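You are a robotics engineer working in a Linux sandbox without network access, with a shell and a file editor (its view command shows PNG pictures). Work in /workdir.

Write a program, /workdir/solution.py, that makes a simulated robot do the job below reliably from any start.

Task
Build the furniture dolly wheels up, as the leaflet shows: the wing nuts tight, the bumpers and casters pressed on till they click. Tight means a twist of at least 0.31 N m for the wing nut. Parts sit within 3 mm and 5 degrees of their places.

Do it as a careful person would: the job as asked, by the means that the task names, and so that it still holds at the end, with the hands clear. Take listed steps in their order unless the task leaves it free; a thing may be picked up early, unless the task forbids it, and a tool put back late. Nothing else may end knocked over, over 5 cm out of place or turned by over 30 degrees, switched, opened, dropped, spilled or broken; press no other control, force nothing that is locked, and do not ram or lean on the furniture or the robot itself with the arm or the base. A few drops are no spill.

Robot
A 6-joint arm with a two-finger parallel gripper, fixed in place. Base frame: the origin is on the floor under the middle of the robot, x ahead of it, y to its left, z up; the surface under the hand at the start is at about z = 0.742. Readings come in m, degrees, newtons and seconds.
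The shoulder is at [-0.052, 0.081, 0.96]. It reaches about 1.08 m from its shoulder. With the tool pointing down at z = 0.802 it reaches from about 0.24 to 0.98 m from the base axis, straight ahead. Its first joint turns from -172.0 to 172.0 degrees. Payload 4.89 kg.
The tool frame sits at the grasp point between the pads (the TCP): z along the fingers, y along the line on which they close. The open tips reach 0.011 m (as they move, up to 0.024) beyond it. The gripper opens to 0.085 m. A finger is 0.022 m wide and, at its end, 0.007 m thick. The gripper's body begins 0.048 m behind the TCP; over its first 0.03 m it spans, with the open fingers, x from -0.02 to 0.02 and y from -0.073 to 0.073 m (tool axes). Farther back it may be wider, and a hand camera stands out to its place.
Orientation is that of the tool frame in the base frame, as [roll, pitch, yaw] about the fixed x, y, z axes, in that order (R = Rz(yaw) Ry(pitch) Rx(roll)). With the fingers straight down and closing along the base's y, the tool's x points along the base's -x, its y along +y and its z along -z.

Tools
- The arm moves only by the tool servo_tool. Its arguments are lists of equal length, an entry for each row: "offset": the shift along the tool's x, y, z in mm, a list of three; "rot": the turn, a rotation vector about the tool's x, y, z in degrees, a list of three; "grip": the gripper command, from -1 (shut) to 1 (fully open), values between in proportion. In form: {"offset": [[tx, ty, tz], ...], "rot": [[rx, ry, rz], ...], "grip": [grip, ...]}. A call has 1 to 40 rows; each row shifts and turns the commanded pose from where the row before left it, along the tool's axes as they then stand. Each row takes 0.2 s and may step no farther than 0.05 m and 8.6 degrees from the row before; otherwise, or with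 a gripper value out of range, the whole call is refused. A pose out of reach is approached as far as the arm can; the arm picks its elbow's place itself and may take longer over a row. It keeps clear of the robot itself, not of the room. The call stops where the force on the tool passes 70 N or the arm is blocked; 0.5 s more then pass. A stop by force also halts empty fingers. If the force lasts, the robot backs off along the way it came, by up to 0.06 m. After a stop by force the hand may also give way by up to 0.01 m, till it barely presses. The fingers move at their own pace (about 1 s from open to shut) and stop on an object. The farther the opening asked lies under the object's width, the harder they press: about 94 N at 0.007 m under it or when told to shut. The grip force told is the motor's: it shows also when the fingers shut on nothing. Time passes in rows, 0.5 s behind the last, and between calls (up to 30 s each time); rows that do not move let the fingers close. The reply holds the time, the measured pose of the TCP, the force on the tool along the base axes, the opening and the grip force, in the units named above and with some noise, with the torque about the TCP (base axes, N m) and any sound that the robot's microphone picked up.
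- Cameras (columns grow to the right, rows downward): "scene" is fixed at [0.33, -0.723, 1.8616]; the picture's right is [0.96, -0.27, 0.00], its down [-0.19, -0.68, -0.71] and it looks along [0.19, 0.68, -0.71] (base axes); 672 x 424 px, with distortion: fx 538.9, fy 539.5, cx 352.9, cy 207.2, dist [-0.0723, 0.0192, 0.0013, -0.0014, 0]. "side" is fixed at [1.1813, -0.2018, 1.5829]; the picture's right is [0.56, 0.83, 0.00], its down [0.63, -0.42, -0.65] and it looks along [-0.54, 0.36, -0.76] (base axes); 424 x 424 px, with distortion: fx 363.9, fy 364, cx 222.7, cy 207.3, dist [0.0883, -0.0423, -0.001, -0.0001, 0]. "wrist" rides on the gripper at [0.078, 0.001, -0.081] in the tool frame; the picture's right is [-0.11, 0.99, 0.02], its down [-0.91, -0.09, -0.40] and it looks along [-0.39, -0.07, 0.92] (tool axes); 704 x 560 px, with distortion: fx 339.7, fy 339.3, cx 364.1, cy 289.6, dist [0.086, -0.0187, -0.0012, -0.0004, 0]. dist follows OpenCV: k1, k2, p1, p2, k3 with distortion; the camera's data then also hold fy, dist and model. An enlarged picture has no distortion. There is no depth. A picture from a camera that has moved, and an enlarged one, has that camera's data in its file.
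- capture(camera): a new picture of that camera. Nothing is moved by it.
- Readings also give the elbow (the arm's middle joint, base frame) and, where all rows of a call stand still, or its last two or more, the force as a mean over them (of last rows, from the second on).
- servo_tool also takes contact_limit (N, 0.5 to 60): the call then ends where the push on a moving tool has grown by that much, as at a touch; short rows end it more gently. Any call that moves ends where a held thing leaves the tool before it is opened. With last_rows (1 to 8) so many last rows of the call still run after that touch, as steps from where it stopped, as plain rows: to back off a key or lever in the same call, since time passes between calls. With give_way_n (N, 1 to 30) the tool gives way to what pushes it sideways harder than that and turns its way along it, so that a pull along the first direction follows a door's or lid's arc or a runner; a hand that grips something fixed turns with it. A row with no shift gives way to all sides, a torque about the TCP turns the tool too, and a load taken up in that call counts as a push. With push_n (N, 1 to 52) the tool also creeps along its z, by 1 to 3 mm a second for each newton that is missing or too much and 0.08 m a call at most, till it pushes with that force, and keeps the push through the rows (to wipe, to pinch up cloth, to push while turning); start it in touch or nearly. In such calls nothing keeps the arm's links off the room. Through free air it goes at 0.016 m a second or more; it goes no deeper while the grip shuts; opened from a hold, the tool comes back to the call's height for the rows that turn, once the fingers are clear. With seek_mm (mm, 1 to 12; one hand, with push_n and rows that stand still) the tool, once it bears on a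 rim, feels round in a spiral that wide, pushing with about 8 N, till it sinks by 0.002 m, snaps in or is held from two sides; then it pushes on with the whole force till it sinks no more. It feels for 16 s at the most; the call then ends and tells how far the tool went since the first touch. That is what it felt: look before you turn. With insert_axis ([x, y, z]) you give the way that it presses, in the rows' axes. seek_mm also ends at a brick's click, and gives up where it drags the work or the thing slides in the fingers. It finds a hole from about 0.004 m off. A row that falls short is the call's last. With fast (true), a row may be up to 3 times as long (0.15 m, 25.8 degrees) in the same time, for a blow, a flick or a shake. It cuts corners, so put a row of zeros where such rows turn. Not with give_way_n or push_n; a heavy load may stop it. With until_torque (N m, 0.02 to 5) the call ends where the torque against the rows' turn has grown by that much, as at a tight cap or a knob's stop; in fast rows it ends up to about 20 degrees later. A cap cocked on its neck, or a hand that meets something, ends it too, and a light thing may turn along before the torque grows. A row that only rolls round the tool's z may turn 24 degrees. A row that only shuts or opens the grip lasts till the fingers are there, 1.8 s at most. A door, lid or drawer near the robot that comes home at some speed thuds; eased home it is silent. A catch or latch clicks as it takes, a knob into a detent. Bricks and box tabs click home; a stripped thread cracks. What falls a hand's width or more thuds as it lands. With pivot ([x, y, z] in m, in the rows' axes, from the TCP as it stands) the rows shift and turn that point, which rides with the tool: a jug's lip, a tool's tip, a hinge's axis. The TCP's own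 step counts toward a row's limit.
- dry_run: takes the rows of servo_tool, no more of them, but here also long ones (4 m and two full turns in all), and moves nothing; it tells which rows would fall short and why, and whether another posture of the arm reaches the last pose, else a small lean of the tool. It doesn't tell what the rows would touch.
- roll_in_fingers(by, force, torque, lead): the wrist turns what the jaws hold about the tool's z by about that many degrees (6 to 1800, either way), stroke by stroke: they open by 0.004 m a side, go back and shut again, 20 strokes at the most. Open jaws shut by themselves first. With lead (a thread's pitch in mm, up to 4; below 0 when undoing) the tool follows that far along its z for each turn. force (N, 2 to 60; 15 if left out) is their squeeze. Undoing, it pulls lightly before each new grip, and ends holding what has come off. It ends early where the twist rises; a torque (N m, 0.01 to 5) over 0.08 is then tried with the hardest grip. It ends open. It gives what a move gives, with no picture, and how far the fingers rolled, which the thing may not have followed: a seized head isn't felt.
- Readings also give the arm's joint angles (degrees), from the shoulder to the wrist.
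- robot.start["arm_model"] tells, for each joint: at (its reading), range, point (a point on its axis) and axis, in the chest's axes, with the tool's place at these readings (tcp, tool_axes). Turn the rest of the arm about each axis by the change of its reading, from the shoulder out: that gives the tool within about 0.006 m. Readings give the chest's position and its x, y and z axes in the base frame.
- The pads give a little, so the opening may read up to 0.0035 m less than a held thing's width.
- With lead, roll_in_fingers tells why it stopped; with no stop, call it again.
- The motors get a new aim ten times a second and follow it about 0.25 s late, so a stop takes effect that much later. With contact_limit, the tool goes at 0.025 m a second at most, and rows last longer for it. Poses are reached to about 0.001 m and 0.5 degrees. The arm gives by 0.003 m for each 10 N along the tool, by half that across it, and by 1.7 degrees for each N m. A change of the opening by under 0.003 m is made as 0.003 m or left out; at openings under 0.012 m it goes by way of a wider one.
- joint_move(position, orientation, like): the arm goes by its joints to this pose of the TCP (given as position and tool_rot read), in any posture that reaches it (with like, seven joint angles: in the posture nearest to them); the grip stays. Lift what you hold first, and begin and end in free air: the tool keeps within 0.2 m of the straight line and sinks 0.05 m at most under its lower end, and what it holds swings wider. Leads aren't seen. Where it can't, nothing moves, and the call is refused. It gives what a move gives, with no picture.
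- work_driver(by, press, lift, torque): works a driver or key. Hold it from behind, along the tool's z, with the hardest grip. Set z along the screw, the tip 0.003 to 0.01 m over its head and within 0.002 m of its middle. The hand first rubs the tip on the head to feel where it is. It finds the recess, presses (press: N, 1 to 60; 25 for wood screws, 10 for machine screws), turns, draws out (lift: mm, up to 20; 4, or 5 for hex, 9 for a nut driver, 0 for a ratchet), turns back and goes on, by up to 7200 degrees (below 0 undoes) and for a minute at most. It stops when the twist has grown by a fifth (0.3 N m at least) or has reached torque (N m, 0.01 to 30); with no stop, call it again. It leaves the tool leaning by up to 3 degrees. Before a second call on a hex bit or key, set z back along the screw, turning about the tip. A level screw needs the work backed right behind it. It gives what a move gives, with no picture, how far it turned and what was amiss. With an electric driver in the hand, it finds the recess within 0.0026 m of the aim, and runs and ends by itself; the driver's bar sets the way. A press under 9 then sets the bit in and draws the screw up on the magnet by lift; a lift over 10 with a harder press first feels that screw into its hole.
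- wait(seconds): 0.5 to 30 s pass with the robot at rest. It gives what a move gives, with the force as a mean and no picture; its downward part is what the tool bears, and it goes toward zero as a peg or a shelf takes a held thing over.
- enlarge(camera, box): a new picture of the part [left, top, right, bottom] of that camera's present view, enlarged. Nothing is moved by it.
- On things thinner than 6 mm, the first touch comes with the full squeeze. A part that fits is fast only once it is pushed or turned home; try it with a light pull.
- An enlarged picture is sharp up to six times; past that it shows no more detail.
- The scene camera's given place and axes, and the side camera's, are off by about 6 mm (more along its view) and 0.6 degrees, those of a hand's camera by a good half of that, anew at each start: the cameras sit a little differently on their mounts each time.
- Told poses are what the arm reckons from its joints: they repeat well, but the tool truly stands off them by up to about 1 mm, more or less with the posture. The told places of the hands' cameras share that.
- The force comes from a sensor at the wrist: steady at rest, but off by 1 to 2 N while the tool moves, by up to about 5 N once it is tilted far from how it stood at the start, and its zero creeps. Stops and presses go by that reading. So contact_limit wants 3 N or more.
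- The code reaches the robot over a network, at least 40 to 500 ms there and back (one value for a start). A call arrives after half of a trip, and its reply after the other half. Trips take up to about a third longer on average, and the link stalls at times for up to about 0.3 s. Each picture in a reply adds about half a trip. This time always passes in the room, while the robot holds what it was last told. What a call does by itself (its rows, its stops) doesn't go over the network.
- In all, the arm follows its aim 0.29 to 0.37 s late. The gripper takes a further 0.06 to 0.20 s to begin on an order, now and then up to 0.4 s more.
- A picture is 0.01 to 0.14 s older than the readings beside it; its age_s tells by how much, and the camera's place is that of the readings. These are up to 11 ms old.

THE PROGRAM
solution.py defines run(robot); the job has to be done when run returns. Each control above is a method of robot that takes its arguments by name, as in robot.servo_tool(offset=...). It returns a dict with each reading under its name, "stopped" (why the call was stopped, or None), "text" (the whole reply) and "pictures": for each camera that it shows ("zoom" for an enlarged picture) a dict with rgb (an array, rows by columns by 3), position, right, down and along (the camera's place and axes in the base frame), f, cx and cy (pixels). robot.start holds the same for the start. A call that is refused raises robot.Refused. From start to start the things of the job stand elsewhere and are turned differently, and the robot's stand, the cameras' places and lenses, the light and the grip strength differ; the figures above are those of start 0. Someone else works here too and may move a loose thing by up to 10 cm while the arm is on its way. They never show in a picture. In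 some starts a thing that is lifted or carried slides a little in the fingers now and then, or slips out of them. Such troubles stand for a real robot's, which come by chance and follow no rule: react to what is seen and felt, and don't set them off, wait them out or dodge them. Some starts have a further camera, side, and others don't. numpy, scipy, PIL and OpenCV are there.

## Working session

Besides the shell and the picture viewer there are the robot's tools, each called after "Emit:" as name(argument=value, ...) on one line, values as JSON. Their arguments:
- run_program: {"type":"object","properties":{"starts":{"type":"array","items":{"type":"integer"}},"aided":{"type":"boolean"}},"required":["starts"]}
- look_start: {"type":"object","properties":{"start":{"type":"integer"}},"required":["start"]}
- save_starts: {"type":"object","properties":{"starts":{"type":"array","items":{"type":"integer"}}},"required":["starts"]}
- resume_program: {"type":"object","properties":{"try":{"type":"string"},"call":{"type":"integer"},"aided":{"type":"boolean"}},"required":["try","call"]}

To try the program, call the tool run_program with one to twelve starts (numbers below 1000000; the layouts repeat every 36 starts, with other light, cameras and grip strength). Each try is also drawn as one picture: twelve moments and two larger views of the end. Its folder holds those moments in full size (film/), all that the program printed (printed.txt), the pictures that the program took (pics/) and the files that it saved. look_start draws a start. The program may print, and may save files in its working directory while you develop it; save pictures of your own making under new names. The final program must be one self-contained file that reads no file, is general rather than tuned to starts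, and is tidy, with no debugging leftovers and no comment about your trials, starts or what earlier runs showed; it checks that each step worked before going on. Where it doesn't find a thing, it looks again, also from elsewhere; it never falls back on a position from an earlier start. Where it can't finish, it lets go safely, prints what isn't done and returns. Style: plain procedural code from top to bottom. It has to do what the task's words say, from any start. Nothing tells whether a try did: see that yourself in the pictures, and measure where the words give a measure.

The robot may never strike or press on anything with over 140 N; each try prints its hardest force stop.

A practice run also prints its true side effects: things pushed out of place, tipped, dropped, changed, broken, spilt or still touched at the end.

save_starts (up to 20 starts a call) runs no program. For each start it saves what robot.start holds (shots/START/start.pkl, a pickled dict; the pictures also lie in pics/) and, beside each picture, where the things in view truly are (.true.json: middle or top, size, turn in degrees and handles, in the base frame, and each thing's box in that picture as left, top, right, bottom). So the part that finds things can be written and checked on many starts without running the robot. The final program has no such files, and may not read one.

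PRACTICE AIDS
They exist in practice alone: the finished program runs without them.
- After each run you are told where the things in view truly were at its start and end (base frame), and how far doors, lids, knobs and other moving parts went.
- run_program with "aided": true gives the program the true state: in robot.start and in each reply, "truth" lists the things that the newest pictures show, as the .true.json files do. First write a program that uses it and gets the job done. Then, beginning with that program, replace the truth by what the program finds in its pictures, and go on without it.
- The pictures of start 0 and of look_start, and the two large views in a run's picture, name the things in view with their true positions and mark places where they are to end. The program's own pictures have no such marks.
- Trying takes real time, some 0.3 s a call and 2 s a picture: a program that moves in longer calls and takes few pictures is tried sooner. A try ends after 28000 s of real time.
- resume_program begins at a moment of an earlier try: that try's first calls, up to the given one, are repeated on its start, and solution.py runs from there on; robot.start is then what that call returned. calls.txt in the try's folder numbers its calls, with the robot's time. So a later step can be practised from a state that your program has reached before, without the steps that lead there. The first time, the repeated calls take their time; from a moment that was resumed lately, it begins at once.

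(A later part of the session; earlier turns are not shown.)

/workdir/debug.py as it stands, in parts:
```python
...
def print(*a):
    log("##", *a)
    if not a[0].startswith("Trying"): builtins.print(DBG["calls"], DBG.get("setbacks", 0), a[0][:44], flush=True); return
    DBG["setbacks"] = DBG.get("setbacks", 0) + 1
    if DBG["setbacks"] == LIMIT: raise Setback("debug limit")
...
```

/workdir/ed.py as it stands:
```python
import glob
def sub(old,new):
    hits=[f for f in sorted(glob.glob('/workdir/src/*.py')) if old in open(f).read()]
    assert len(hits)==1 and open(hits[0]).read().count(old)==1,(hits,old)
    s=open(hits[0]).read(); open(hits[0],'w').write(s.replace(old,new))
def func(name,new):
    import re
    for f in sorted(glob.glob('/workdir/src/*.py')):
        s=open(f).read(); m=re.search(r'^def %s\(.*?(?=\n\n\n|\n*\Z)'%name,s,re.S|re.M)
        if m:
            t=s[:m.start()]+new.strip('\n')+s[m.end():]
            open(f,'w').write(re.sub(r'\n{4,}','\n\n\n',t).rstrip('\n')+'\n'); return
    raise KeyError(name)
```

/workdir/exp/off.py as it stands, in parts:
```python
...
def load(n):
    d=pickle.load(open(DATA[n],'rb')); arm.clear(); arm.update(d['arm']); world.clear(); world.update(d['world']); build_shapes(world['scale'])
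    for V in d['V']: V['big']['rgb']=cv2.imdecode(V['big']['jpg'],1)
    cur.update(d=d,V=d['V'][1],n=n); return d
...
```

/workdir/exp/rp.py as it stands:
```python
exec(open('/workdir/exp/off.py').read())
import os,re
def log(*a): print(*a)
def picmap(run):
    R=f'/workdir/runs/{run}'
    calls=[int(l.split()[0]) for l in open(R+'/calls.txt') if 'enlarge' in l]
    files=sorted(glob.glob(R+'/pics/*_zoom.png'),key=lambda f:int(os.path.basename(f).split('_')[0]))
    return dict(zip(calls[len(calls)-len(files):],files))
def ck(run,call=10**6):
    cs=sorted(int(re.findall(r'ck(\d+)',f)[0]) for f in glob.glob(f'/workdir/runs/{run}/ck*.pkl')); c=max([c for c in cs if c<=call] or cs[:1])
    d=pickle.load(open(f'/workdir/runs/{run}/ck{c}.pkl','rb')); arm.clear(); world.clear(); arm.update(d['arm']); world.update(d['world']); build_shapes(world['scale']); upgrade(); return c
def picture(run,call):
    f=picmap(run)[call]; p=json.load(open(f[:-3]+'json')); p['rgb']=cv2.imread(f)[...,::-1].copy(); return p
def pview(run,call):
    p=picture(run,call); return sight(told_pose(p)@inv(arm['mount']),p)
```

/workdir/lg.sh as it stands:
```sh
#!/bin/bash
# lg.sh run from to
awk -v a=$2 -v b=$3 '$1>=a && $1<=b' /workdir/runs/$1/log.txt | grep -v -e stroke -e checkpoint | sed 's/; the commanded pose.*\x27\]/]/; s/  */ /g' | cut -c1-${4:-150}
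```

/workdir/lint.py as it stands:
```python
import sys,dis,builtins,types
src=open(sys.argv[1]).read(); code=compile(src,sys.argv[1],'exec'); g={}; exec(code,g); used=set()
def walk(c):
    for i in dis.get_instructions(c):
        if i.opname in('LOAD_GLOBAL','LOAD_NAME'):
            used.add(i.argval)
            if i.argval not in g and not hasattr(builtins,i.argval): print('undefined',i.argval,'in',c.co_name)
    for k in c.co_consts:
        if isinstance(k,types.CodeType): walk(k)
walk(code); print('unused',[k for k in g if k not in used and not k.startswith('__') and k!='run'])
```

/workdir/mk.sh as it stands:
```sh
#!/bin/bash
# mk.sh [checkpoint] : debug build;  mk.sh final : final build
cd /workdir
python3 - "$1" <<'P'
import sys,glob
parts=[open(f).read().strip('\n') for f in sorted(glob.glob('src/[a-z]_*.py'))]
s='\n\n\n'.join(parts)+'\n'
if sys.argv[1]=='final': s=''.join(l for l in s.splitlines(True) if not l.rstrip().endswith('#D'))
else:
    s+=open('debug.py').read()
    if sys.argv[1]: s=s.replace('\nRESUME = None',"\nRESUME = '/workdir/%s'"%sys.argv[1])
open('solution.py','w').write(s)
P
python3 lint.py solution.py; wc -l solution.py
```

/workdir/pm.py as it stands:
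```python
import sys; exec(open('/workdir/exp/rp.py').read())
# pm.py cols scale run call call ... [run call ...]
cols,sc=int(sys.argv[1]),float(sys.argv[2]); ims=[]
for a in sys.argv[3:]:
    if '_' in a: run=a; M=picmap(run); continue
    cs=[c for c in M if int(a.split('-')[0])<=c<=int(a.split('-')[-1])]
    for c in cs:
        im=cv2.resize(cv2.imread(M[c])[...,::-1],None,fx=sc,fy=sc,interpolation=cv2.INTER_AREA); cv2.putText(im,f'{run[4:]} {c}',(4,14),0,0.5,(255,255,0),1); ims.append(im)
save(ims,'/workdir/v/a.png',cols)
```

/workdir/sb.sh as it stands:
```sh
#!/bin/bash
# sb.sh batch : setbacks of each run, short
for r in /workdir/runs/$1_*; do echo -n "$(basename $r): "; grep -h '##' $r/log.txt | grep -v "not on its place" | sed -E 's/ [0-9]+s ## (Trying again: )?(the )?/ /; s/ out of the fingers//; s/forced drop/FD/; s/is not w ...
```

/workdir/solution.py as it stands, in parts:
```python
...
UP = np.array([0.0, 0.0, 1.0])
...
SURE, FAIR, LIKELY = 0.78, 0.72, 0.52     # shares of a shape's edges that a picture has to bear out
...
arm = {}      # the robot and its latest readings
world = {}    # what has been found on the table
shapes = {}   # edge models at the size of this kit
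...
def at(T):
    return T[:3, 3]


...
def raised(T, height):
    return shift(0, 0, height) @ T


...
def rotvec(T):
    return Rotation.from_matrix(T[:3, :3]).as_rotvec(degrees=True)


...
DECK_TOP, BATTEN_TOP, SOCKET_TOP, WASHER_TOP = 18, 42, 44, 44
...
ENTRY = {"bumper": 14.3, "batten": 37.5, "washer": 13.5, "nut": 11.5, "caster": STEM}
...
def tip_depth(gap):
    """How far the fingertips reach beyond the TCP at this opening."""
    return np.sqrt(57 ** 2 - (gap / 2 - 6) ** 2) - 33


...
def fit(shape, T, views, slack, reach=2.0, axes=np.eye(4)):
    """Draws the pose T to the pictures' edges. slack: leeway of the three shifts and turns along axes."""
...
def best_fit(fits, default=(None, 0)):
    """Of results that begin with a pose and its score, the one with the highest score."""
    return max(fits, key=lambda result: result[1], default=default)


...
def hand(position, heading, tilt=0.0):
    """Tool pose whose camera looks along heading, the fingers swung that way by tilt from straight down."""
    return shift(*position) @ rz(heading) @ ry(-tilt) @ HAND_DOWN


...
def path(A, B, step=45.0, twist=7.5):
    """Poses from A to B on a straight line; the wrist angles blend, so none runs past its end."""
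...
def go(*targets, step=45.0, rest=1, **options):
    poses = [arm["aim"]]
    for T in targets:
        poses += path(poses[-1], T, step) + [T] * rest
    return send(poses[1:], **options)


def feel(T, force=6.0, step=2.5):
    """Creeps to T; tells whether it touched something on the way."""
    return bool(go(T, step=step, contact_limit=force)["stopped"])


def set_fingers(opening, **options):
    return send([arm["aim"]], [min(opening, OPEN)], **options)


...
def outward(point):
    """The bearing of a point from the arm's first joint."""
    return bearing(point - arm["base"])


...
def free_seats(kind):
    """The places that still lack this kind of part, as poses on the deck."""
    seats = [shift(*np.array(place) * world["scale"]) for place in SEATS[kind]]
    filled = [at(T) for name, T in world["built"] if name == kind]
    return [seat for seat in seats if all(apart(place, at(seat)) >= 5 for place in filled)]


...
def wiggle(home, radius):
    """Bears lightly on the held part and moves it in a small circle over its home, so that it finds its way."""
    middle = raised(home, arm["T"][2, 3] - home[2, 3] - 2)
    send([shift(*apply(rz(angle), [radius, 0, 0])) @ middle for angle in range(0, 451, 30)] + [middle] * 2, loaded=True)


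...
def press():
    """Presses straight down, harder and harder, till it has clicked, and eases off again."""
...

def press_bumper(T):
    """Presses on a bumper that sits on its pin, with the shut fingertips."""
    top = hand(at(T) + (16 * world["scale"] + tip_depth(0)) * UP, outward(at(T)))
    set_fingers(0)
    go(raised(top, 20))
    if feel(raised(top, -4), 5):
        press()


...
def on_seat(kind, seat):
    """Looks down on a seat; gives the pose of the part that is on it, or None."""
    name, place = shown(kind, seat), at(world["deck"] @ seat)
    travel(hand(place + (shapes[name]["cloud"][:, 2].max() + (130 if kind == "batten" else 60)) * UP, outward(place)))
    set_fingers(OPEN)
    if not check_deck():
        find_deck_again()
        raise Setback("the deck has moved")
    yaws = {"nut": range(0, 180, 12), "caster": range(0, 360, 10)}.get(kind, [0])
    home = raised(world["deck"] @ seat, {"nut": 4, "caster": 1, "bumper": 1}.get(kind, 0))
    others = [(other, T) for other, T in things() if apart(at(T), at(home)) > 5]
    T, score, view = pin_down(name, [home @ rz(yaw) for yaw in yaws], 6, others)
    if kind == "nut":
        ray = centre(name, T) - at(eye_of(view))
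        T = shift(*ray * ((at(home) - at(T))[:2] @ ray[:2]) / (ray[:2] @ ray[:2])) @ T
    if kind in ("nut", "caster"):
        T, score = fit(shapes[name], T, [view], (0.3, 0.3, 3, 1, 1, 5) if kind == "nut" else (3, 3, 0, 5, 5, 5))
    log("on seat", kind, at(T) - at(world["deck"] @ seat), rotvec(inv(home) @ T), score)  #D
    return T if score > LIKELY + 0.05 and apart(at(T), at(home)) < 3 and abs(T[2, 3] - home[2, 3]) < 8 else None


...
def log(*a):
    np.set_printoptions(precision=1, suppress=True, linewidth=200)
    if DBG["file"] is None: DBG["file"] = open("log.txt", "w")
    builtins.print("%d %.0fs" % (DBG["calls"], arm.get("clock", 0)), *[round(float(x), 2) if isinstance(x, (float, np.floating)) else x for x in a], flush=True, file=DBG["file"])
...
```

```bash
cd /workdir && cat > exp/t32.py <<'E'
import cv2,glob,numpy as np,os,json
R={}
for d in glob.glob('shots/*')+sorted(glob.glob('runs/04[34]*')):
    n=int(d.replace('start','/').split('/')[-1]); w=cv2.imread(f'{d}/pics/000_wrist.png'); g=np.sqrt(w.astype(np.float32)+6); g*=220/g.mean()
    noise=np.median(abs(cv2.GaussianBlur(g,(0,0),0.9)-cv2.GaussianBlur(g,(0,0),1.8)))
    gr=lambda s: np.abs(cv2.Sobel(cv2.GaussianBlur(g,(0,0),s).mean(2),cv2.CV_32F,1,0))
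    sharp=np.percentile(gr(0.5),99.5)/np.percentile(gr(2.5),99.5)
    R[n]=dict(mean=w.mean(),white=(w.min(2)>243).mean(),noise=noise,sharp=sharp,f=json.load(open(f'{d}/pics/000_wrist.json'))['f'])
print(len(R))
for k in ('mean','white','noise','sharp','f'):
    o=sorted(R,key=lambda n:R[n][k]); print(k,' '.join('%d:%.3g'%(n,R[n][k]) for n in o[:5]),'|',' '.join('%d:%.3g'%(n,R[n][k]) for n in o[-6:]))
E
python3 exp/t32.py; df -h /workdir | tail -1
```

```text
144
mean 45:70.7 162:70.8 191:71.3 182:75.4 9:76.3 | 181:130 14:133 157:150 90:156 145:161 47:218
white 3:0 256:0 158:0 108:0 184:0 | 197:0.0505 226:0.0584 52:0.0848 90:0.0855 145:0.184 47:0.572
noise 47:0.223 90:0.416 6:0.478 229:0.482 151:0.494 | 189:1.27 267:1.28 264:1.3 109:1.31 225:1.31 162:1.48
sharp 162:1.72 252:1.73 153:1.75 122:1.75 263:1.78 | 152:2.66 192:2.66 256:2.69 270:2.76 260:2.79 197:2.8
f 267:272 217:276 122:277 109:277 228:279 | 192:364 198:366 120:366 230:368 51:368 42:377
/dev/vda        252G   21G   62G  25% /
```

Emit:
run_program(starts=[162,145,157,267,122,109,191,252])

```text
start 162: the program ran to its end; ended at 1776 s after 983 calls; force stops 0; side effects: none; picture: runs/052_start162/film.png
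truly, at the start (base frame, m): caster batten middle [0.491, 0.569, 0.752], turned -157.0 degrees; caster batten middle [0.31, 0.589, 0.752], turned 15.0 degrees; washer middle [0.609, -0.046, 0.76], turned -70.0 degrees; washer middle [0.678, -0.014, 0.76], turned -58.0 degrees; washer middle [0.747, 0.02, 0.76], turned 124.0 degrees; washer middle [0.816, 0.054, 0.76], turned 119.0 degrees; corner bumper middle [0.315, 0.449, 0.747], turned -32.0 degrees; wing nut middle [0.766, -0.121, 0.75], turned -66.0 degrees; caster middle [0.692, -0.183, 0.755], turned 136.0 degrees; corner bumper middle [0.33, 0.722, 0.747], turned -69.0 degrees; wing nut middle [0.935, -0.045, 0.75], turned 115.0 degrees; caster middle [1.004, -0.029, 0.755], turned -180.0 degrees; corner bumper middle [0.496, 0.713, 0.747], turned 0.0 degrees; wing nut middle [0.776, 0.396, 0.75], turned -32.0 degrees; caster middle [0.455, 0.142, 0.755], turned -83.0 degrees; corner bumper middle [0.232, 0.674, 0.747], turned 52.0 degrees
truly, at the end (base frame, m): caster batten middle [0.518, 0.256, 0.769], turned 126.0 degrees; caster batten middle [0.614, 0.326, 0.769], turned -54.0 degrees; washer middle [0.587, 0.364, 0.781], turned -31.0 degrees; washer middle [0.491, 0.293, 0.781], turned -17.0 degrees; washer middle [0.642, 0.289, 0.781], turned 144.0 degrees; washer middle [0.545, 0.218, 0.781], turned 126.0 degrees; corner bumper middle [0.752, 0.217, 0.765], turned -65.0 degrees; wing nut middle [0.545, 0.219, 0.792], turned -116.0 degrees; caster middle [0.593, 0.154, 0.795], turned -54.0 degrees; corner bumper middle [0.552, 0.491, 0.765], turned -99.0 degrees; wing nut middle [0.491, 0.293, 0.792], turned 77.0 degrees; caster middle [0.447, 0.353, 0.795], turned -54.0 degrees; corner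 bumper middle [0.38, 0.365, 0.765], turned -7.0 degrees; wing nut middle [0.587, 0.364, 0.792], turned -111.0 degrees; caster middle [0.689, 0.224, 0.795], turned -54.0 degrees; corner bumper middle [0.58, 0.091, 0.765], turned -31.0 degrees
983 6 The dolly is built.

start 145: the program ran to its end; ended at 1478 s after 917 calls; force stops 0; side effects: none; picture: runs/052_start145/film.png
truly, at the start (base frame, m): caster batten middle [0.406, 0.547, 0.76], turned 17.0 degrees; caster batten middle [0.341, 0.628, 0.76], turned 15.0 degrees; washer middle [0.622, -0.048, 0.768], turned 107.0 degrees; washer middle [0.695, -0.008, 0.768], turned -59.0 degrees; washer middle [0.765, 0.031, 0.768], turned -71.0 degrees; washer middle [0.836, 0.067, 0.768], turned -73.0 degrees; corner bumper middle [0.328, 0.391, 0.755], turned -149.0 degrees; wing nut middle [0.901, -0.067, 0.758], turned -55.0 degrees; caster middle [0.586, 0.018, 0.785], turned -62.0 degrees; corner bumper middle [0.576, 0.846, 0.755], turned -175.0 degrees; wing nut middle [0.996, 0.088, 0.758], turned -73.0 degrees; caster middle [0.658, 0.057, 0.785], turned -62.0 degrees; corner bumper middle [0.503, 0.743, 0.755], turned -90.0 degrees; wing nut middle [0.719, -0.172, 0.758], turned 89.0 degrees; caster middle [0.498, 0.065, 0.763], turned 39.0 degrees; corner bumper middle [0.361, 0.808, 0.755], turned -106.0 degrees
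truly, at the end (base frame, m): caster batten middle [0.627, 0.356, 0.778], turned -59.0 degrees; caster batten middle [0.519, 0.292, 0.778], turned -59.0 degrees; washer middle [0.602, 0.398, 0.79], turned 161.0 degrees; washer middle [0.493, 0.334, 0.79], turned -1.0 degrees; washer middle [0.652, 0.314, 0.79], turned -50.0 degrees; washer middle [0.543, 0.25, 0.79], turned -58.0 degrees; corner bumper middle [0.761, 0.226, 0.773], turned 172.0 degrees; wing nut middle [0.494, 0.334, 0.802], turned -140.0 degrees; caster middle [0.695, 0.241, 0.806], turned -59.0 degrees; corner bumper middle [0.385, 0.421, 0.773], turned 176.0 degrees; wing nut middle [0.543, 0.25, 0.802], turned 33.0 degrees; caster middle [0.587, 0.177, 0.806], turned -60.0 degrees; corner bumper middle [0.579, 0.535, 0.773], turned -137.0 degrees; wing nut middle [0.602, 0.398, 0.802], turned 40.0 degrees; caster middle [0.563, 0.465, 0.806], turned -60.0 degrees; corner bumper middle [0.566, 0.112, 0.773], turned -170.0 degrees
917 1 The dolly is built.

start 157: the program ran to its end; ended at 1290 s after 842 calls; force stops 0; side effects: none; picture: runs/052_start157/film.png
truly, at the start (base frame, m): caster batten middle [0.417, 0.443, 0.759], turned 32.0 degrees; caster batten middle [0.35, 0.496, 0.759], turned 35.0 degrees; washer middle [0.622, -0.107, 0.767], turned -68.0 degrees; washer middle [0.692, -0.06, 0.767], turned 124.0 degrees; washer middle [0.764, -0.015, 0.767], turned 122.0 degrees; washer middle [0.832, 0.031, 0.767], turned 134.0 degrees; corner bumper middle [0.175, 0.636, 0.754], turned -102.0 degrees; wing nut middle [0.547, -0.08, 0.757], turned 141.0 degrees; caster middle [0.504, 0.008, 0.762], turned 170.0 degrees; corner bumper middle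 [0.278, 0.583, 0.754], turned -54.0 degrees; wing nut middle [0.701, -0.238, 0.757], turned -56.0 degrees; caster middle [0.65, 0.003, 0.785], turned -57.0 degrees; corner bumper middle [0.266, 0.688, 0.754], turned -22.0 degrees; wing nut middle [0.898, 0.183, 0.757], turned -111.0 degrees; caster middle [0.72, 0.049, 0.785], turned -46.0 degrees; corner bumper middle [0.469, 0.741, 0.754], turned -162.0 degrees
truly, at the end (base frame, m): caster batten middle [0.612, 0.277, 0.778], turned -57.0 degrees; caster batten middle [0.503, 0.206, 0.778], turned -57.0 degrees; washer middle [0.584, 0.319, 0.79], turned -19.0 degrees; washer middle [0.475, 0.248, 0.79], turned 167.0 degrees; washer middle [0.639, 0.235, 0.79], turned 170.0 degrees; washer middle [0.53, 0.164, 0.79], turned 155.0 degrees; corner bumper middle [0.56, 0.024, 0.773], turned 151.0 degrees; wing nut middle [0.585, 0.319, 0.803], turned -18.0 degrees; caster middle [0.432, 0.316, 0.806], turned -57.0 degrees; corner bumper middle [0.755, 0.149, 0.773], turned -151.0 degrees; wing nut middle [0.476, 0.248, 0.803], turned 147.0 degrees; caster middle [0.687, 0.161, 0.806], turned -57.0 degrees; corner bumper middle [0.555, 0.459, 0.773], turned -100.0 degrees; wing nut middle [0.53, 0.164, 0.803], turned -44.0 degrees; caster middle [0.577, 0.091, 0.806], turned -57.0 degrees; corner bumper middle [0.36, 0.333, 0.773], turned -179.0 degrees
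842 0 The dolly is built.

start 267: the program ran to its end; ended at 1750 s after 890 calls; force stops 0; side effects: none; picture: runs/052_start267/film.png
truly, at the start (base frame, m): caster batten middle [0.627, 0.254, 0.757], turned 5.0 degrees; caster batten middle [0.604, 0.323, 0.757], turned 5.0 degrees; washer middle [0.512, -0.363, 0.765], turned 108.0 degrees; washer middle [0.593, -0.349, 0.765], turned -61.0 degrees; washer middle [0.672, -0.336, 0.765], turned -76.0 degrees; washer middle [0.752, -0.321, 0.765], turned 99.0 degrees; corner bumper middle [0.674, 0.528, 0.752], turned -169.0 degrees; wing nut middle [0.51, -0.486, 0.755], turned -21.0 degrees; caster middle [0.465, -0.168, 0.76], turned 120.0 degrees; corner bumper middle [0.499, 0.402, 0.752], turned 103.0 degrees; wing nut middle [0.59, -0.521, 0.755], turned 41.0 degrees; caster middle [0.705, -0.489, 0.76], turned -8.0 degrees; corner bumper middle [0.418, 0.496, 0.752], turned -170.0 degrees; wing nut middle [0.888, -0.279, 0.755], turned -104.0 degrees; caster middle [0.797, 0.064, 0.76], turned 52.0 degrees; corner bumper middle [0.786, 0.426, 0.752], turned 81.0 degrees
truly, at the end (base frame, m): caster batten middle [0.666, 0.003, 0.775], turned -75.0 degrees; caster batten middle [0.546, -0.029, 0.775], turned -75.0 degrees; washer middle [0.654, 0.049, 0.787], turned 152.0 degrees; washer middle [0.533, 0.017, 0.787], turned -27.0 degrees; washer middle [0.679, -0.043, 0.787], turned -60.0 degrees; washer middle [0.559, -0.076, 0.787], turned 115.0 degrees; corner bumper middle [0.668, 0.186, 0.77], turned 164.0 degrees; wing nut middle [0.654, 0.049, 0.799], turned 170.0 degrees; caster middle [0.7, -0.124, 0.802], turned -75.0 degrees; corner bumper middle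 [0.76, -0.155, 0.77], turned 49.0 degrees; wing nut middle [0.534, 0.017, 0.799], turned -23.0 degrees; caster middle [0.513, 0.092, 0.802], turned -75.0 degrees; corner bumper middle [0.545, -0.213, 0.77], turned 93.0 degrees; wing nut middle [0.559, -0.076, 0.799], turned -35.0 degrees; caster middle [0.58, -0.156, 0.802], turned -75.0 degrees; corner bumper middle [0.453, 0.128, 0.77], turned 67.0 degrees
890 1 The dolly is built.

start 122: the program ran to its end; ended at 1993 s after 1165 calls; force stops 0; side effects: none; picture: runs/052_start122/film.png
truly, at the start (base frame, m): caster batten middle [0.208, 0.743, 0.757], turned 52.0 degrees; caster batten middle [0.094, 0.73, 0.757], turned 52.0 degrees; washer middle [0.643, 0.251, 0.765], turned -34.0 degrees; washer middle [0.686, 0.323, 0.765], turned 133.0 degrees; washer middle [0.728, 0.398, 0.765], turned -40.0 degrees; washer middle [0.774, 0.472, 0.765], turned -11.0 degrees; corner bumper middle [0.203, 0.48, 0.751], turned 115.0 degrees; wing nut middle [0.809, 0.155, 0.755], turned -98.0 degrees; caster middle [0.501, 0.326, 0.772], turned 21.0 degrees; corner bumper middle [0.06, 0.931, 0.751], turned 133.0 degrees; wing nut middle [0.664, 0.287, 0.763], turned 144.0 degrees; caster middle [0.877, 0.259, 0.76], turned -12.0 degrees; corner bumper middle [0.211, 0.963, 0.751], turned -59.0 degrees; wing nut middle [0.865, 0.44, 0.763], turned 18.0 degrees; caster middle [0.487, 0.758, 0.76], turned -104.0 degrees; corner bumper middle [0.016, 0.814, 0.751], turned 165.0 degrees
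truly, at the end (base frame, m): caster batten middle [0.385, 0.504, 0.776], turned -32.0 degrees; caster batten middle [0.456, 0.616, 0.776], turned -32.0 degrees; washer middle [0.413, 0.644, 0.789], turned 3.0 degrees; washer middle [0.342, 0.531, 0.789], turned 169.0 degrees; washer middle [0.501, 0.59, 0.789], turned -14.0 degrees; washer middle [0.43, 0.476, 0.789], turned -30.0 degrees; corner bumper middle [0.645, 0.561, 0.771], turned 73.0 degrees; wing nut middle [0.342, 0.531, 0.802], turned 173.0 degrees; caster middle [0.505, 0.429, 0.805], turned -32.0 degrees; corner bumper middle [0.324, 0.762, 0.771], turned 122.0 degrees; wing nut middle [0.413, 0.644, 0.802], turned 175.0 degrees; caster middle [0.576, 0.541, 0.805], turned -32.0 degrees; corner bumper middle [0.198, 0.56, 0.771], turned -72.0 degrees; wing nut middle [0.43, 0.476, 0.802], turned -17.0 degrees; caster middle [0.343, 0.688, 0.805], turned -32.0 degrees; corner bumper middle [0.519, 0.359, 0.771], turned 103.0 degrees
1165 5 The dolly is built.

start 109: the program ran to its end; ended at 1709 s after 914 calls; force stops 0; side effects: none; picture: runs/052_start109/film.png
truly, at the start (base frame, m): caster batten middle [0.406, 0.547, 0.76], turned 17.0 degrees; caster batten middle [0.341, 0.628, 0.76], turned 15.0 degrees; washer middle [0.622, -0.048, 0.768], turned 107.0 degrees; washer middle [0.695, -0.008, 0.768], turned -59.0 degrees; washer middle [0.765, 0.031, 0.768], turned -71.0 degrees; washer middle [0.836, 0.067, 0.768], turned -73.0 degrees; corner bumper middle [0.328, 0.391, 0.755], turned -149.0 degrees; wing nut middle [0.901, -0.067, 0.758], turned -55.0 degrees; caster middle [0.586, 0.018, 0.785], turned -62.0 degrees; corner bumper middle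 [0.576, 0.846, 0.755], turned -175.0 degrees; wing nut middle [0.996, 0.088, 0.758], turned -73.0 degrees; caster middle [0.658, 0.057, 0.785], turned -62.0 degrees; corner bumper middle [0.503, 0.743, 0.755], turned -90.0 degrees; wing nut middle [0.719, -0.172, 0.758], turned 89.0 degrees; caster middle [0.499, 0.066, 0.762], turned 38.0 degrees; corner bumper middle [0.361, 0.808, 0.755], turned -106.0 degrees
truly, at the end (base frame, m): caster batten middle [0.628, 0.355, 0.778], turned -59.0 degrees; caster batten middle [0.52, 0.291, 0.778], turned -59.0 degrees; washer middle [0.603, 0.397, 0.79], turned 160.0 degrees; washer middle [0.494, 0.333, 0.79], turned -1.0 degrees; washer middle [0.653, 0.313, 0.79], turned -47.0 degrees; washer middle [0.544, 0.25, 0.79], turned -59.0 degrees; corner bumper middle [0.762, 0.226, 0.773], turned 172.0 degrees; wing nut middle [0.494, 0.333, 0.802], turned -141.0 degrees; caster middle [0.696, 0.24, 0.806], turned -59.0 degrees; corner bumper middle [0.385, 0.42, 0.773], turned 177.0 degrees; wing nut middle [0.544, 0.249, 0.802], turned 22.0 degrees; caster middle [0.588, 0.176, 0.806], turned -60.0 degrees; corner bumper middle [0.58, 0.535, 0.773], turned -102.0 degrees; wing nut middle [0.603, 0.397, 0.802], turned 39.0 degrees; caster middle [0.563, 0.464, 0.806], turned -60.0 degrees; corner bumper middle [0.567, 0.112, 0.773], turned -165.0 degrees
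914 0 The dolly is built.

start 191: the program ran to its end; ended at 1478 s after 854 calls; force stops 0; side effects: none; picture: runs/052_start191/film.png
truly, at the start (base frame, m): caster batten middle [0.338, 0.662, 0.748], turned 41.0 degrees; caster batten middle [0.302, 0.729, 0.748], turned 44.0 degrees; washer middle [0.617, 0.134, 0.756], turned -37.0 degrees; washer middle [0.684, 0.182, 0.756], turned 124.0 degrees; washer middle [0.751, 0.227, 0.756], turned -64.0 degrees; washer middle [0.817, 0.275, 0.756], turned 105.0 degrees; corner bumper middle [0.115, 0.768, 0.742], turned -177.0 degrees; wing nut middle [0.681, 0.122, 0.754], turned -97.0 degrees; caster middle [0.572, 0.195, 0.773], turned -55.0 degrees; corner bumper middle [0.143, 0.839, 0.742], turned 92.0 degrees; wing nut middle [0.714, -0.005, 0.746], turned -66.0 degrees; caster middle [0.643, 0.587, 0.75], turned -113.0 degrees; corner bumper middle [0.21, 0.8, 0.742], turned 55.0 degrees; wing nut middle [0.854, 0.201, 0.754], turned -142.0 degrees; caster middle [0.86, 0.422, 0.75], turned 168.0 degrees; corner bumper middle [0.299, 0.831, 0.742], turned -109.0 degrees
truly, at the end (base frame, m): caster batten middle [0.564, 0.505, 0.766], turned -52.0 degrees; caster batten middle [0.464, 0.426, 0.766], turned -52.0 degrees; washer middle [0.534, 0.544, 0.778], turned 21.0 degrees; washer middle [0.434, 0.465, 0.778], turned -165.0 degrees; washer middle [0.593, 0.466, 0.778], turned -38.0 degrees; washer middle [0.494, 0.387, 0.778], turned 132.0 degrees; corner bumper middle [0.714, 0.394, 0.761], turned 131.0 degrees; wing nut middle [0.434, 0.465, 0.79], turned 137.0 degrees; caster middle [0.647, 0.4, 0.794], turned -52.0 degrees; corner bumper middle [0.492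, 0.677, 0.761], turned 60.0 degrees; wing nut middle [0.533, 0.543, 0.79], turned -44.0 degrees; caster middle [0.486, 0.605, 0.794], turned -52.0 degrees; corner bumper middle [0.536, 0.254, 0.761], turned -48.0 degrees; wing nut middle [0.594, 0.466, 0.79], turned 119.0 degrees; caster middle [0.385, 0.526, 0.794], turned -52.0 degrees; corner bumper middle [0.313, 0.537, 0.761], turned -121.0 degrees
854 1 The dolly is built.

start 252: the program ran to its end; ended at 1709 s after 851 calls; force stops 0; side effects: none; picture: runs/052_start252/film.png
truly, at the start (base frame, m): caster batten middle [0.404, 0.501, 0.755], turned 30.0 degrees; caster batten middle [0.353, 0.588, 0.755], turned 35.0 degrees; washer middle [0.632, -0.079, 0.764], turned -31.0 degrees; washer middle [0.695, -0.026, 0.764], turned 135.0 degrees; washer middle [0.761, 0.028, 0.764], turned 120.0 degrees; washer middle [0.822, 0.079, 0.764], turned -45.0 degrees; corner bumper middle [0.243, 0.635, 0.75], turned 11.0 degrees; wing nut middle [0.701, -0.192, 0.753], turned 83.0 degrees; caster middle [0.583, -0.02, 0.781], turned -50.0 degrees; corner bumper middle [0.379, 0.713, 0.75], turned -139.0 degrees; wing nut middle [0.962, -0.05, 0.753], turned -158.0 degrees; caster middle [0.417, 0.182, 0.758], turned -41.0 degrees; corner bumper middle [0.596, 0.783, 0.75], turned 166.0 degrees; wing nut middle [0.856, -0.152, 0.753], turned 111.0 degrees; caster middle [0.711, 0.086, 0.781], turned -50.0 degrees; corner bumper middle [0.698, 0.479, 0.75], turned 132.0 degrees
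truly, at the end (base frame, m): caster batten middle [0.615, 0.335, 0.774], turned -56.0 degrees; caster batten middle [0.508, 0.262, 0.774], turned -56.0 degrees; washer middle [0.586, 0.375, 0.786], turned 11.0 degrees; washer middle [0.48, 0.303, 0.786], turned -178.0 degrees; washer middle [0.642, 0.293, 0.786], turned 155.0 degrees; washer middle [0.536, 0.22, 0.786], turned -8.0 degrees; corner bumper middle [0.759, 0.211, 0.769], turned -75.0 degrees; wing nut middle [0.586, 0.375, 0.799], turned 72.0 degrees; caster middle [0.691, 0.222, 0.802], turned -56.0 degrees; corner bumper middle [0.363, 0.383, 0.769], turned 122.0 degrees; wing nut middle [0.536, 0.22, 0.799], turned 56.0 degrees; caster middle [0.436, 0.368, 0.802], turned -56.0 degrees; corner bumper middle [0.553, 0.513, 0.769], turned 157.0 degrees; wing nut middle [0.642, 0.292, 0.799], turned 57.0 degrees; caster middle [0.585, 0.149, 0.802], turned -56.0 degrees; corner bumper middle [0.569, 0.082, 0.769], turned 97.0 degrees
851 4 The dolly is built.
```

```bash
cd /workdir && ./sb.sh 048 | grep .
```

```text
048_*: grep: /workdir/runs/048_*/log.txt: No such file or directory
```

```bash
cd /workdir && ./sb.sh 052 | grep .
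```

```text
052_start109: 914 The dolly is built;
052_start122: 438 batten moved;458 noshut batten;890 caster moved;974 caster does not go on;1165 The dolly is built;
052_start145: 244 bumper slipped;917 The dolly is built;
052_start157: 842 The dolly is built;
052_start162: 432 nut slipped;894 caster slipped;919 caster slipped;983 The dolly is built;
052_start191: 426 nut moved;854 The dolly is built;
052_start252: 182 bumper slipped;195 bumper lies the other way up;251 bumper lies the other way up;851 The dolly is built;
052_start267: 225 bumper moved;890 The dolly is built;
```

```bash
cd /workdir && grep -h "##" runs/052_start{162,122,252}/log.txt | cut -c1-90; ./lg.sh 052_start122 434 470 130 | grep -v "check deck\|checkpoint" | head -20
```

```text
432 587s ## Trying again: the nut slipped out of the fingers.
437 594s ## Trying again: the nut is not on its place.
894 1610s ## Trying again: the caster slipped out of the fingers.
899 1617s ## Trying again: the caster is not on its place.
919 1657s ## Trying again: the caster slipped out of the fingers.
924 1667s ## Trying again: the caster is not on its place.
983 1776s ## The dolly is built.
420 524s ## Trying again: the batten is not on its place.
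438 588s ## Trying again: the batten is not where it was seen.
458 660s ## Trying again: the fingers did not shut on the batten.
890 1533s ## Trying again: the caster is not where it was seen.
974 1679s ## Trying again: the caster does not go on.
1165 1992s ## The dolly is built.
182 249s ## Trying again: the bumper slipped out of the fingers.
187 254s ## Trying again: the bumper is not on its place.
195 266s ## Trying again: the bumper lies the other way up.
251 398s ## Trying again: the bumper lies the other way up.
851 1709s ## The dolly is built.
436 587s confirm batten [ 5.3 4.2 -0. ] [ 0. 0. -0.2] 0.56
438 588s confirm batten [-0.1 -0.9 -4.6] [-0.9 -1.1 0.2] 0.46
438 588s ## Trying again: the batten is not where it was seen.
445 594s lead batten 0.89
451 618s inspect batten [ 14.1 -113.4 43.4] 0.89 True [[-0.85, 0.53, 0.01, 358.44], [0.53, 0.85, 0.01, 465.5], [-0.01, 0.01, -1.0,
451 618s found batten [ -2.3 -113.8 60. ] -1.0 0.89
451 618s plan batten [ -2. -114. 60.] 43.03 26.76 97.46 [ 38. -3. 11. -110.] False
454 653s confirm batten [0.1 4.8 0. ] [-0. -0. 0.1] 0.67
456 654s confirm batten [ 0.8 1.2 -0. ] [-0. 0. -0.] 0.72
458 660s gripped batten 0.0 43.03 55.9 [ 0.3 -0.6 0.2]
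458 660s ## Trying again: the fingers did not shut on the batten.
464 670s found batten [ -0.7 -67.1 19.4] 1.0 0.82
468 673s on seat batten [-0.8 0.3 0. ] [ 0. -0. 0.] 0.9
468 673s plan washer [ 353. -145. 22.] 32.27 8.04 0.0 [11. 0. 0. -3.] [51. 0. 0. -2.]
```

```bash
cd /workdir && ./lg.sh 052_start122 405 434 130 | grep -v "checkpoint" | head -20; ./lg.sh 052_start122 930 976 110 | grep -v "check deck\|checkpoint\|confirm" | head -16; python3 pm.py 3 0.6 052_start122 419-420 
```

```text
405 497s marks [[0.4, 0.4, 0.0, 0.93], [0.4, 0.2, 0.0, 0.76]]
407 502s slid on [ 0.6 0.3 21.4] 40.34 0.0 [-0.3 0.5 -1.2]
409 507s slid on [ 0.2 0.2 21.4] 40.34 0.0 [-0.6 1. -0.4]
411 513s slid on [ 0.5 -0.1 21.9] 40.34 0.0 [-0.4 3.9 -1.1]
419 524s check deck [-0.3 -0.7 -0.1] [-0.1 -0. -0. ] 0.81
420 524s on seat batten [-3.8 0.3 -0. ] [-0. -0. 0.] 0.31
420 524s ## Trying again: the batten is not on its place.
427 528s lead batten 0.88
433 552s inspect batten [ 4.4 -110.7 9.9] 0.91 True [[-0.85, 0.53, 0.01, 361.45], [0.53, 0.85, 0.01, 463.48], [-0.01, 0.02, -1.0, 
433 552s found batten [ 1.3 -113.9 59.9] -1.0 0.91
433 552s plan batten [ 1. -114. 60.] 43.03 26.77 96.82 [ 48. 3. -12. 80.] False
930 1600s check grip [-0.5 -0. 0.6] [-0.2 -0.1 0. ] 0.93 53.5 -19.29
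937 1606s deck again [ 1.1 -0.8 0. ] 0.78
939 1616s check grip [-0.8 -0. 0.9] [-0. 0.7 -0. ] 0.93 53.2 -22.79
941 1616s marks [[-0.7, 0.8, 0.0, 0.99]]
943 1620s tip in [-0. 0.1 24.9] [ 0.7 -0.5 -0.1]
944 1623s righted [-0.7 -0.6 21. ] [-1.8 -0.7 4.6]
945 1624s slid on [-0.9 -0.5 21. ] 22.59 4.0 [-1.1 -0.2 1. ]
947 1630s slid on [-0.5 -0.2 21.1] 22.59 4.0 [-1.1 -0.2 1.4]
949 1636s slid on [ 0.2 0.2 21.3] 22.59 4.0 [-0.5 -0.5 1. ]
953 1640s check grip [-0.2 0. -0. ] [-0.1 -0.1 0. ] 0.92 53.2 -21.17
960 1645s deck again [ 0.6 -0.7 -0. ] 0.79
962 1655s check grip [-0.4 -0. 3. ] [-0. 2.8 -0. ] 0.92 53.2 -22.63
964 1655s marks [[-0.5, 0.7, 0.0, 0.96]]
966 1660s tip in [ 0.1 0.4 24.9] [ 1.1 -0.4 -0.4]
967 1663s righted [-1.5 -0.4 20.6] [-1.8 -0.8 5.3]
968 1664s slid on [-1.2 -0. 20.7] 22.59 4.0 [-0.7 -0.9 1.4]
```

View /workdir/v/a.png

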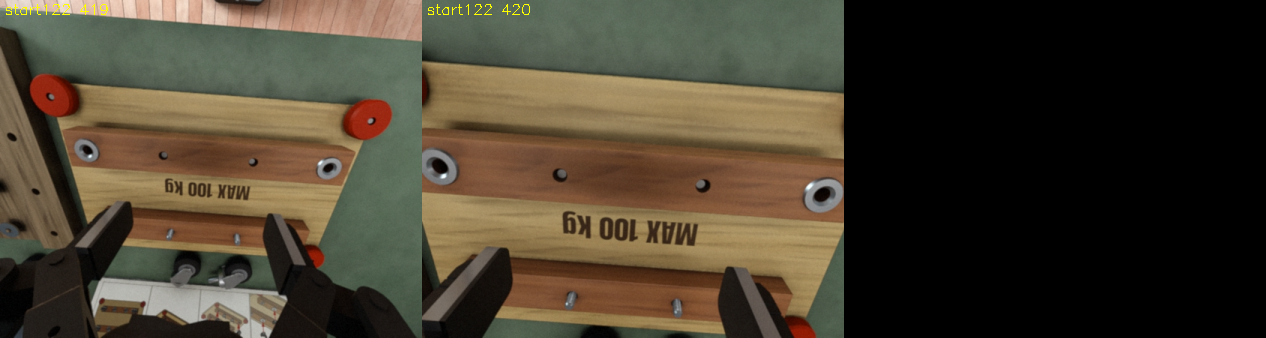

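```bash
cd /workdir && cat > exp/e44.py <<'E'
import sys; sys.path.insert(0,'/workdir')
from ed import *
func('press_bumper','''
def touch_top(T, height):
    """Sets the shut fingertips on a part of this height; tells whether they met it."""
    top = hand(at(T) + (height * world["scale"] + tip_depth(0)) * UP, outward(at(T)))
    set_fingers(0)
    go(raised(top, 20))
    return feel(raised(top, -4), 5)


def press_bumper(T):
    """Presses on a bumper that sits on its pin."""
    if touch_top(T, 16):
        press()


def ease_batten(T, seat):
    """Joggles a batten that hangs on its bolts, and pushes it down them."""
    if touch_top(T, BATTEN_TOP - DECK_TOP):
        home = raised(arm["T"], (world["deck"] @ seat)[2, 3] - T[2, 3])
        for radius in (1.0, 2.0):
            wiggle(home, radius)
            if not feel(raised(home, 3), 20, 4):
                break
''')
sub('''    log("on seat", kind,''','''    if kind == "batten" and score < FAIR:    # it may have stuck on its way down
        high, better = best_fit(fit(shapes[name], raised(home, height), [view], (1, 1, 2, 1, 1, 0.5))
                                for height in np.arange(5, ENTRY[kind] * world["scale"] - 3, 2))
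        log("hanging", at(high) - at(home), rotvec(inv(home) @ high), better)  #D
        if better > FAIR:
            return high
    log("on seat", kind,''')
sub('''            press_bumper(T)
        elif''','''            press_bumper(T)
        elif kind == "batten":
            ease_batten(T, seat)
        elif''')
E
python3 exp/e44.py; ls runs/052_start122 | grep "ck4"; ./mk.sh runs/052_start122/ck421.pkl; cat >> solution.py <<'E'
UNTIL = 425
_upgrade = upgrade
def upgrade():
    _upgrade(); world.pop("lost"); world["in work"] = free_seats("batten")[0]
E
```

```text
ck421.pkl
ck439.pkl
ck460.pkl
ck468.pkl
ck489.pkl
unused []
2061 solution.py
```

Emit:
resume_program(try="052_start122", call=421)

```text
start 122: the program ran to its end; ended at 544 s after 14 calls; force stops 0; side effects: none; picture: runs/053_start122/film.png
truly, at the start (base frame, m): caster batten middle [0.208, 0.743, 0.757], turned 52.0 degrees; caster batten middle [0.094, 0.73, 0.757], turned 52.0 degrees; washer middle [0.643, 0.251, 0.765], turned -34.0 degrees; washer middle [0.686, 0.323, 0.765], turned 133.0 degrees; washer middle [0.728, 0.398, 0.765], turned -40.0 degrees; washer middle [0.774, 0.472, 0.765], turned -11.0 degrees; corner bumper middle [0.203, 0.48, 0.751], turned 115.0 degrees; wing nut middle [0.809, 0.155, 0.755], turned -98.0 degrees; caster middle [0.501, 0.326, 0.772], turned 21.0 degrees; corner bumper middle [0.06, 0.931, 0.751], turned 133.0 degrees; wing nut middle [0.664, 0.287, 0.763], turned 144.0 degrees; caster middle [0.877, 0.259, 0.76], turned -12.0 degrees; corner bumper middle [0.211, 0.963, 0.751], turned -59.0 degrees; wing nut middle [0.865, 0.44, 0.763], turned 18.0 degrees; caster middle [0.487, 0.758, 0.76], turned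 -104.0 degrees; corner bumper middle [0.016, 0.814, 0.751], turned 165.0 degrees
truly, at the end (base frame, m): caster batten middle [0.385, 0.505, 0.776], turned -32.0 degrees; caster batten middle [0.456, 0.617, 0.776], turned -32.0 degrees; washer middle [0.643, 0.251, 0.765], turned -34.0 degrees; washer middle [0.686, 0.323, 0.765], turned 133.0 degrees; washer middle [0.728, 0.398, 0.765], turned -40.0 degrees; washer middle [0.774, 0.472, 0.765], turned -11.0 degrees; corner bumper middle [0.645, 0.562, 0.771], turned 73.0 degrees; wing nut middle [0.809, 0.155, 0.755], turned -98.0 degrees; caster middle [0.566, 0.715, 0.76], turned 142.0 degrees; corner bumper middle [0.324, 0.763, 0.771], turned 122.0 degrees; wing nut middle [0.664, 0.287, 0.763], turned 144.0 degrees; caster middle [0.877, 0.259, 0.76], turned -12.0 degrees; corner bumper middle [0.197, 0.56, 0.771], turned -72.0 degrees; wing nut middle [0.865, 0.44, 0.763], turned 18.0 degrees; caster middle [0.487, 0.758, 0.76], turned -104.0 degrees; corner bumper middle [0.518, 0.359, 0.771], turned 103.0 degrees
433 0 Giving up: debug end.
435 0 Not done: 4 x washer, 4 x nut, 4 x caster.
```

```bash
cd /workdir && cut -c1-130 $(ls -d runs/* | tail -1)/log.txt | head -20
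```

```text
421 526s checkpoint real 316 cpu 1
424 528s check deck [-0.1  0.3 -0.1] [-0.1 -0.   0. ] 0.83
425 528s hanging [-0.8 -0.6 21.8] [0.2 0.1 0.1] 0.92
432 540s check deck [ 0.  -0.3  0.1] [-0.1 -0.  -0. ] 0.82
433 540s on seat batten [-0.3  1.2  0. ] [ 0.  -0.  -0.2] 0.88
433 540s checkpoint real 328 cpu 2
433 540s ## Giving up: debug end.
435 544s ## Not done: 4 x washer, 4 x nut, 4 x caster.
435 544s checkpoint real 330 cpu 2
```

```bash
cd /workdir && ./mk.sh final && python3 -c "import solution" && awk 'length>120' solution.py; grep -nE "[^.]log\(|checkpoint|DBG|open\(|pickle|truth" solution.py; cp solution.py final_1.py
```

```text
unused []
1955 solution.py
```

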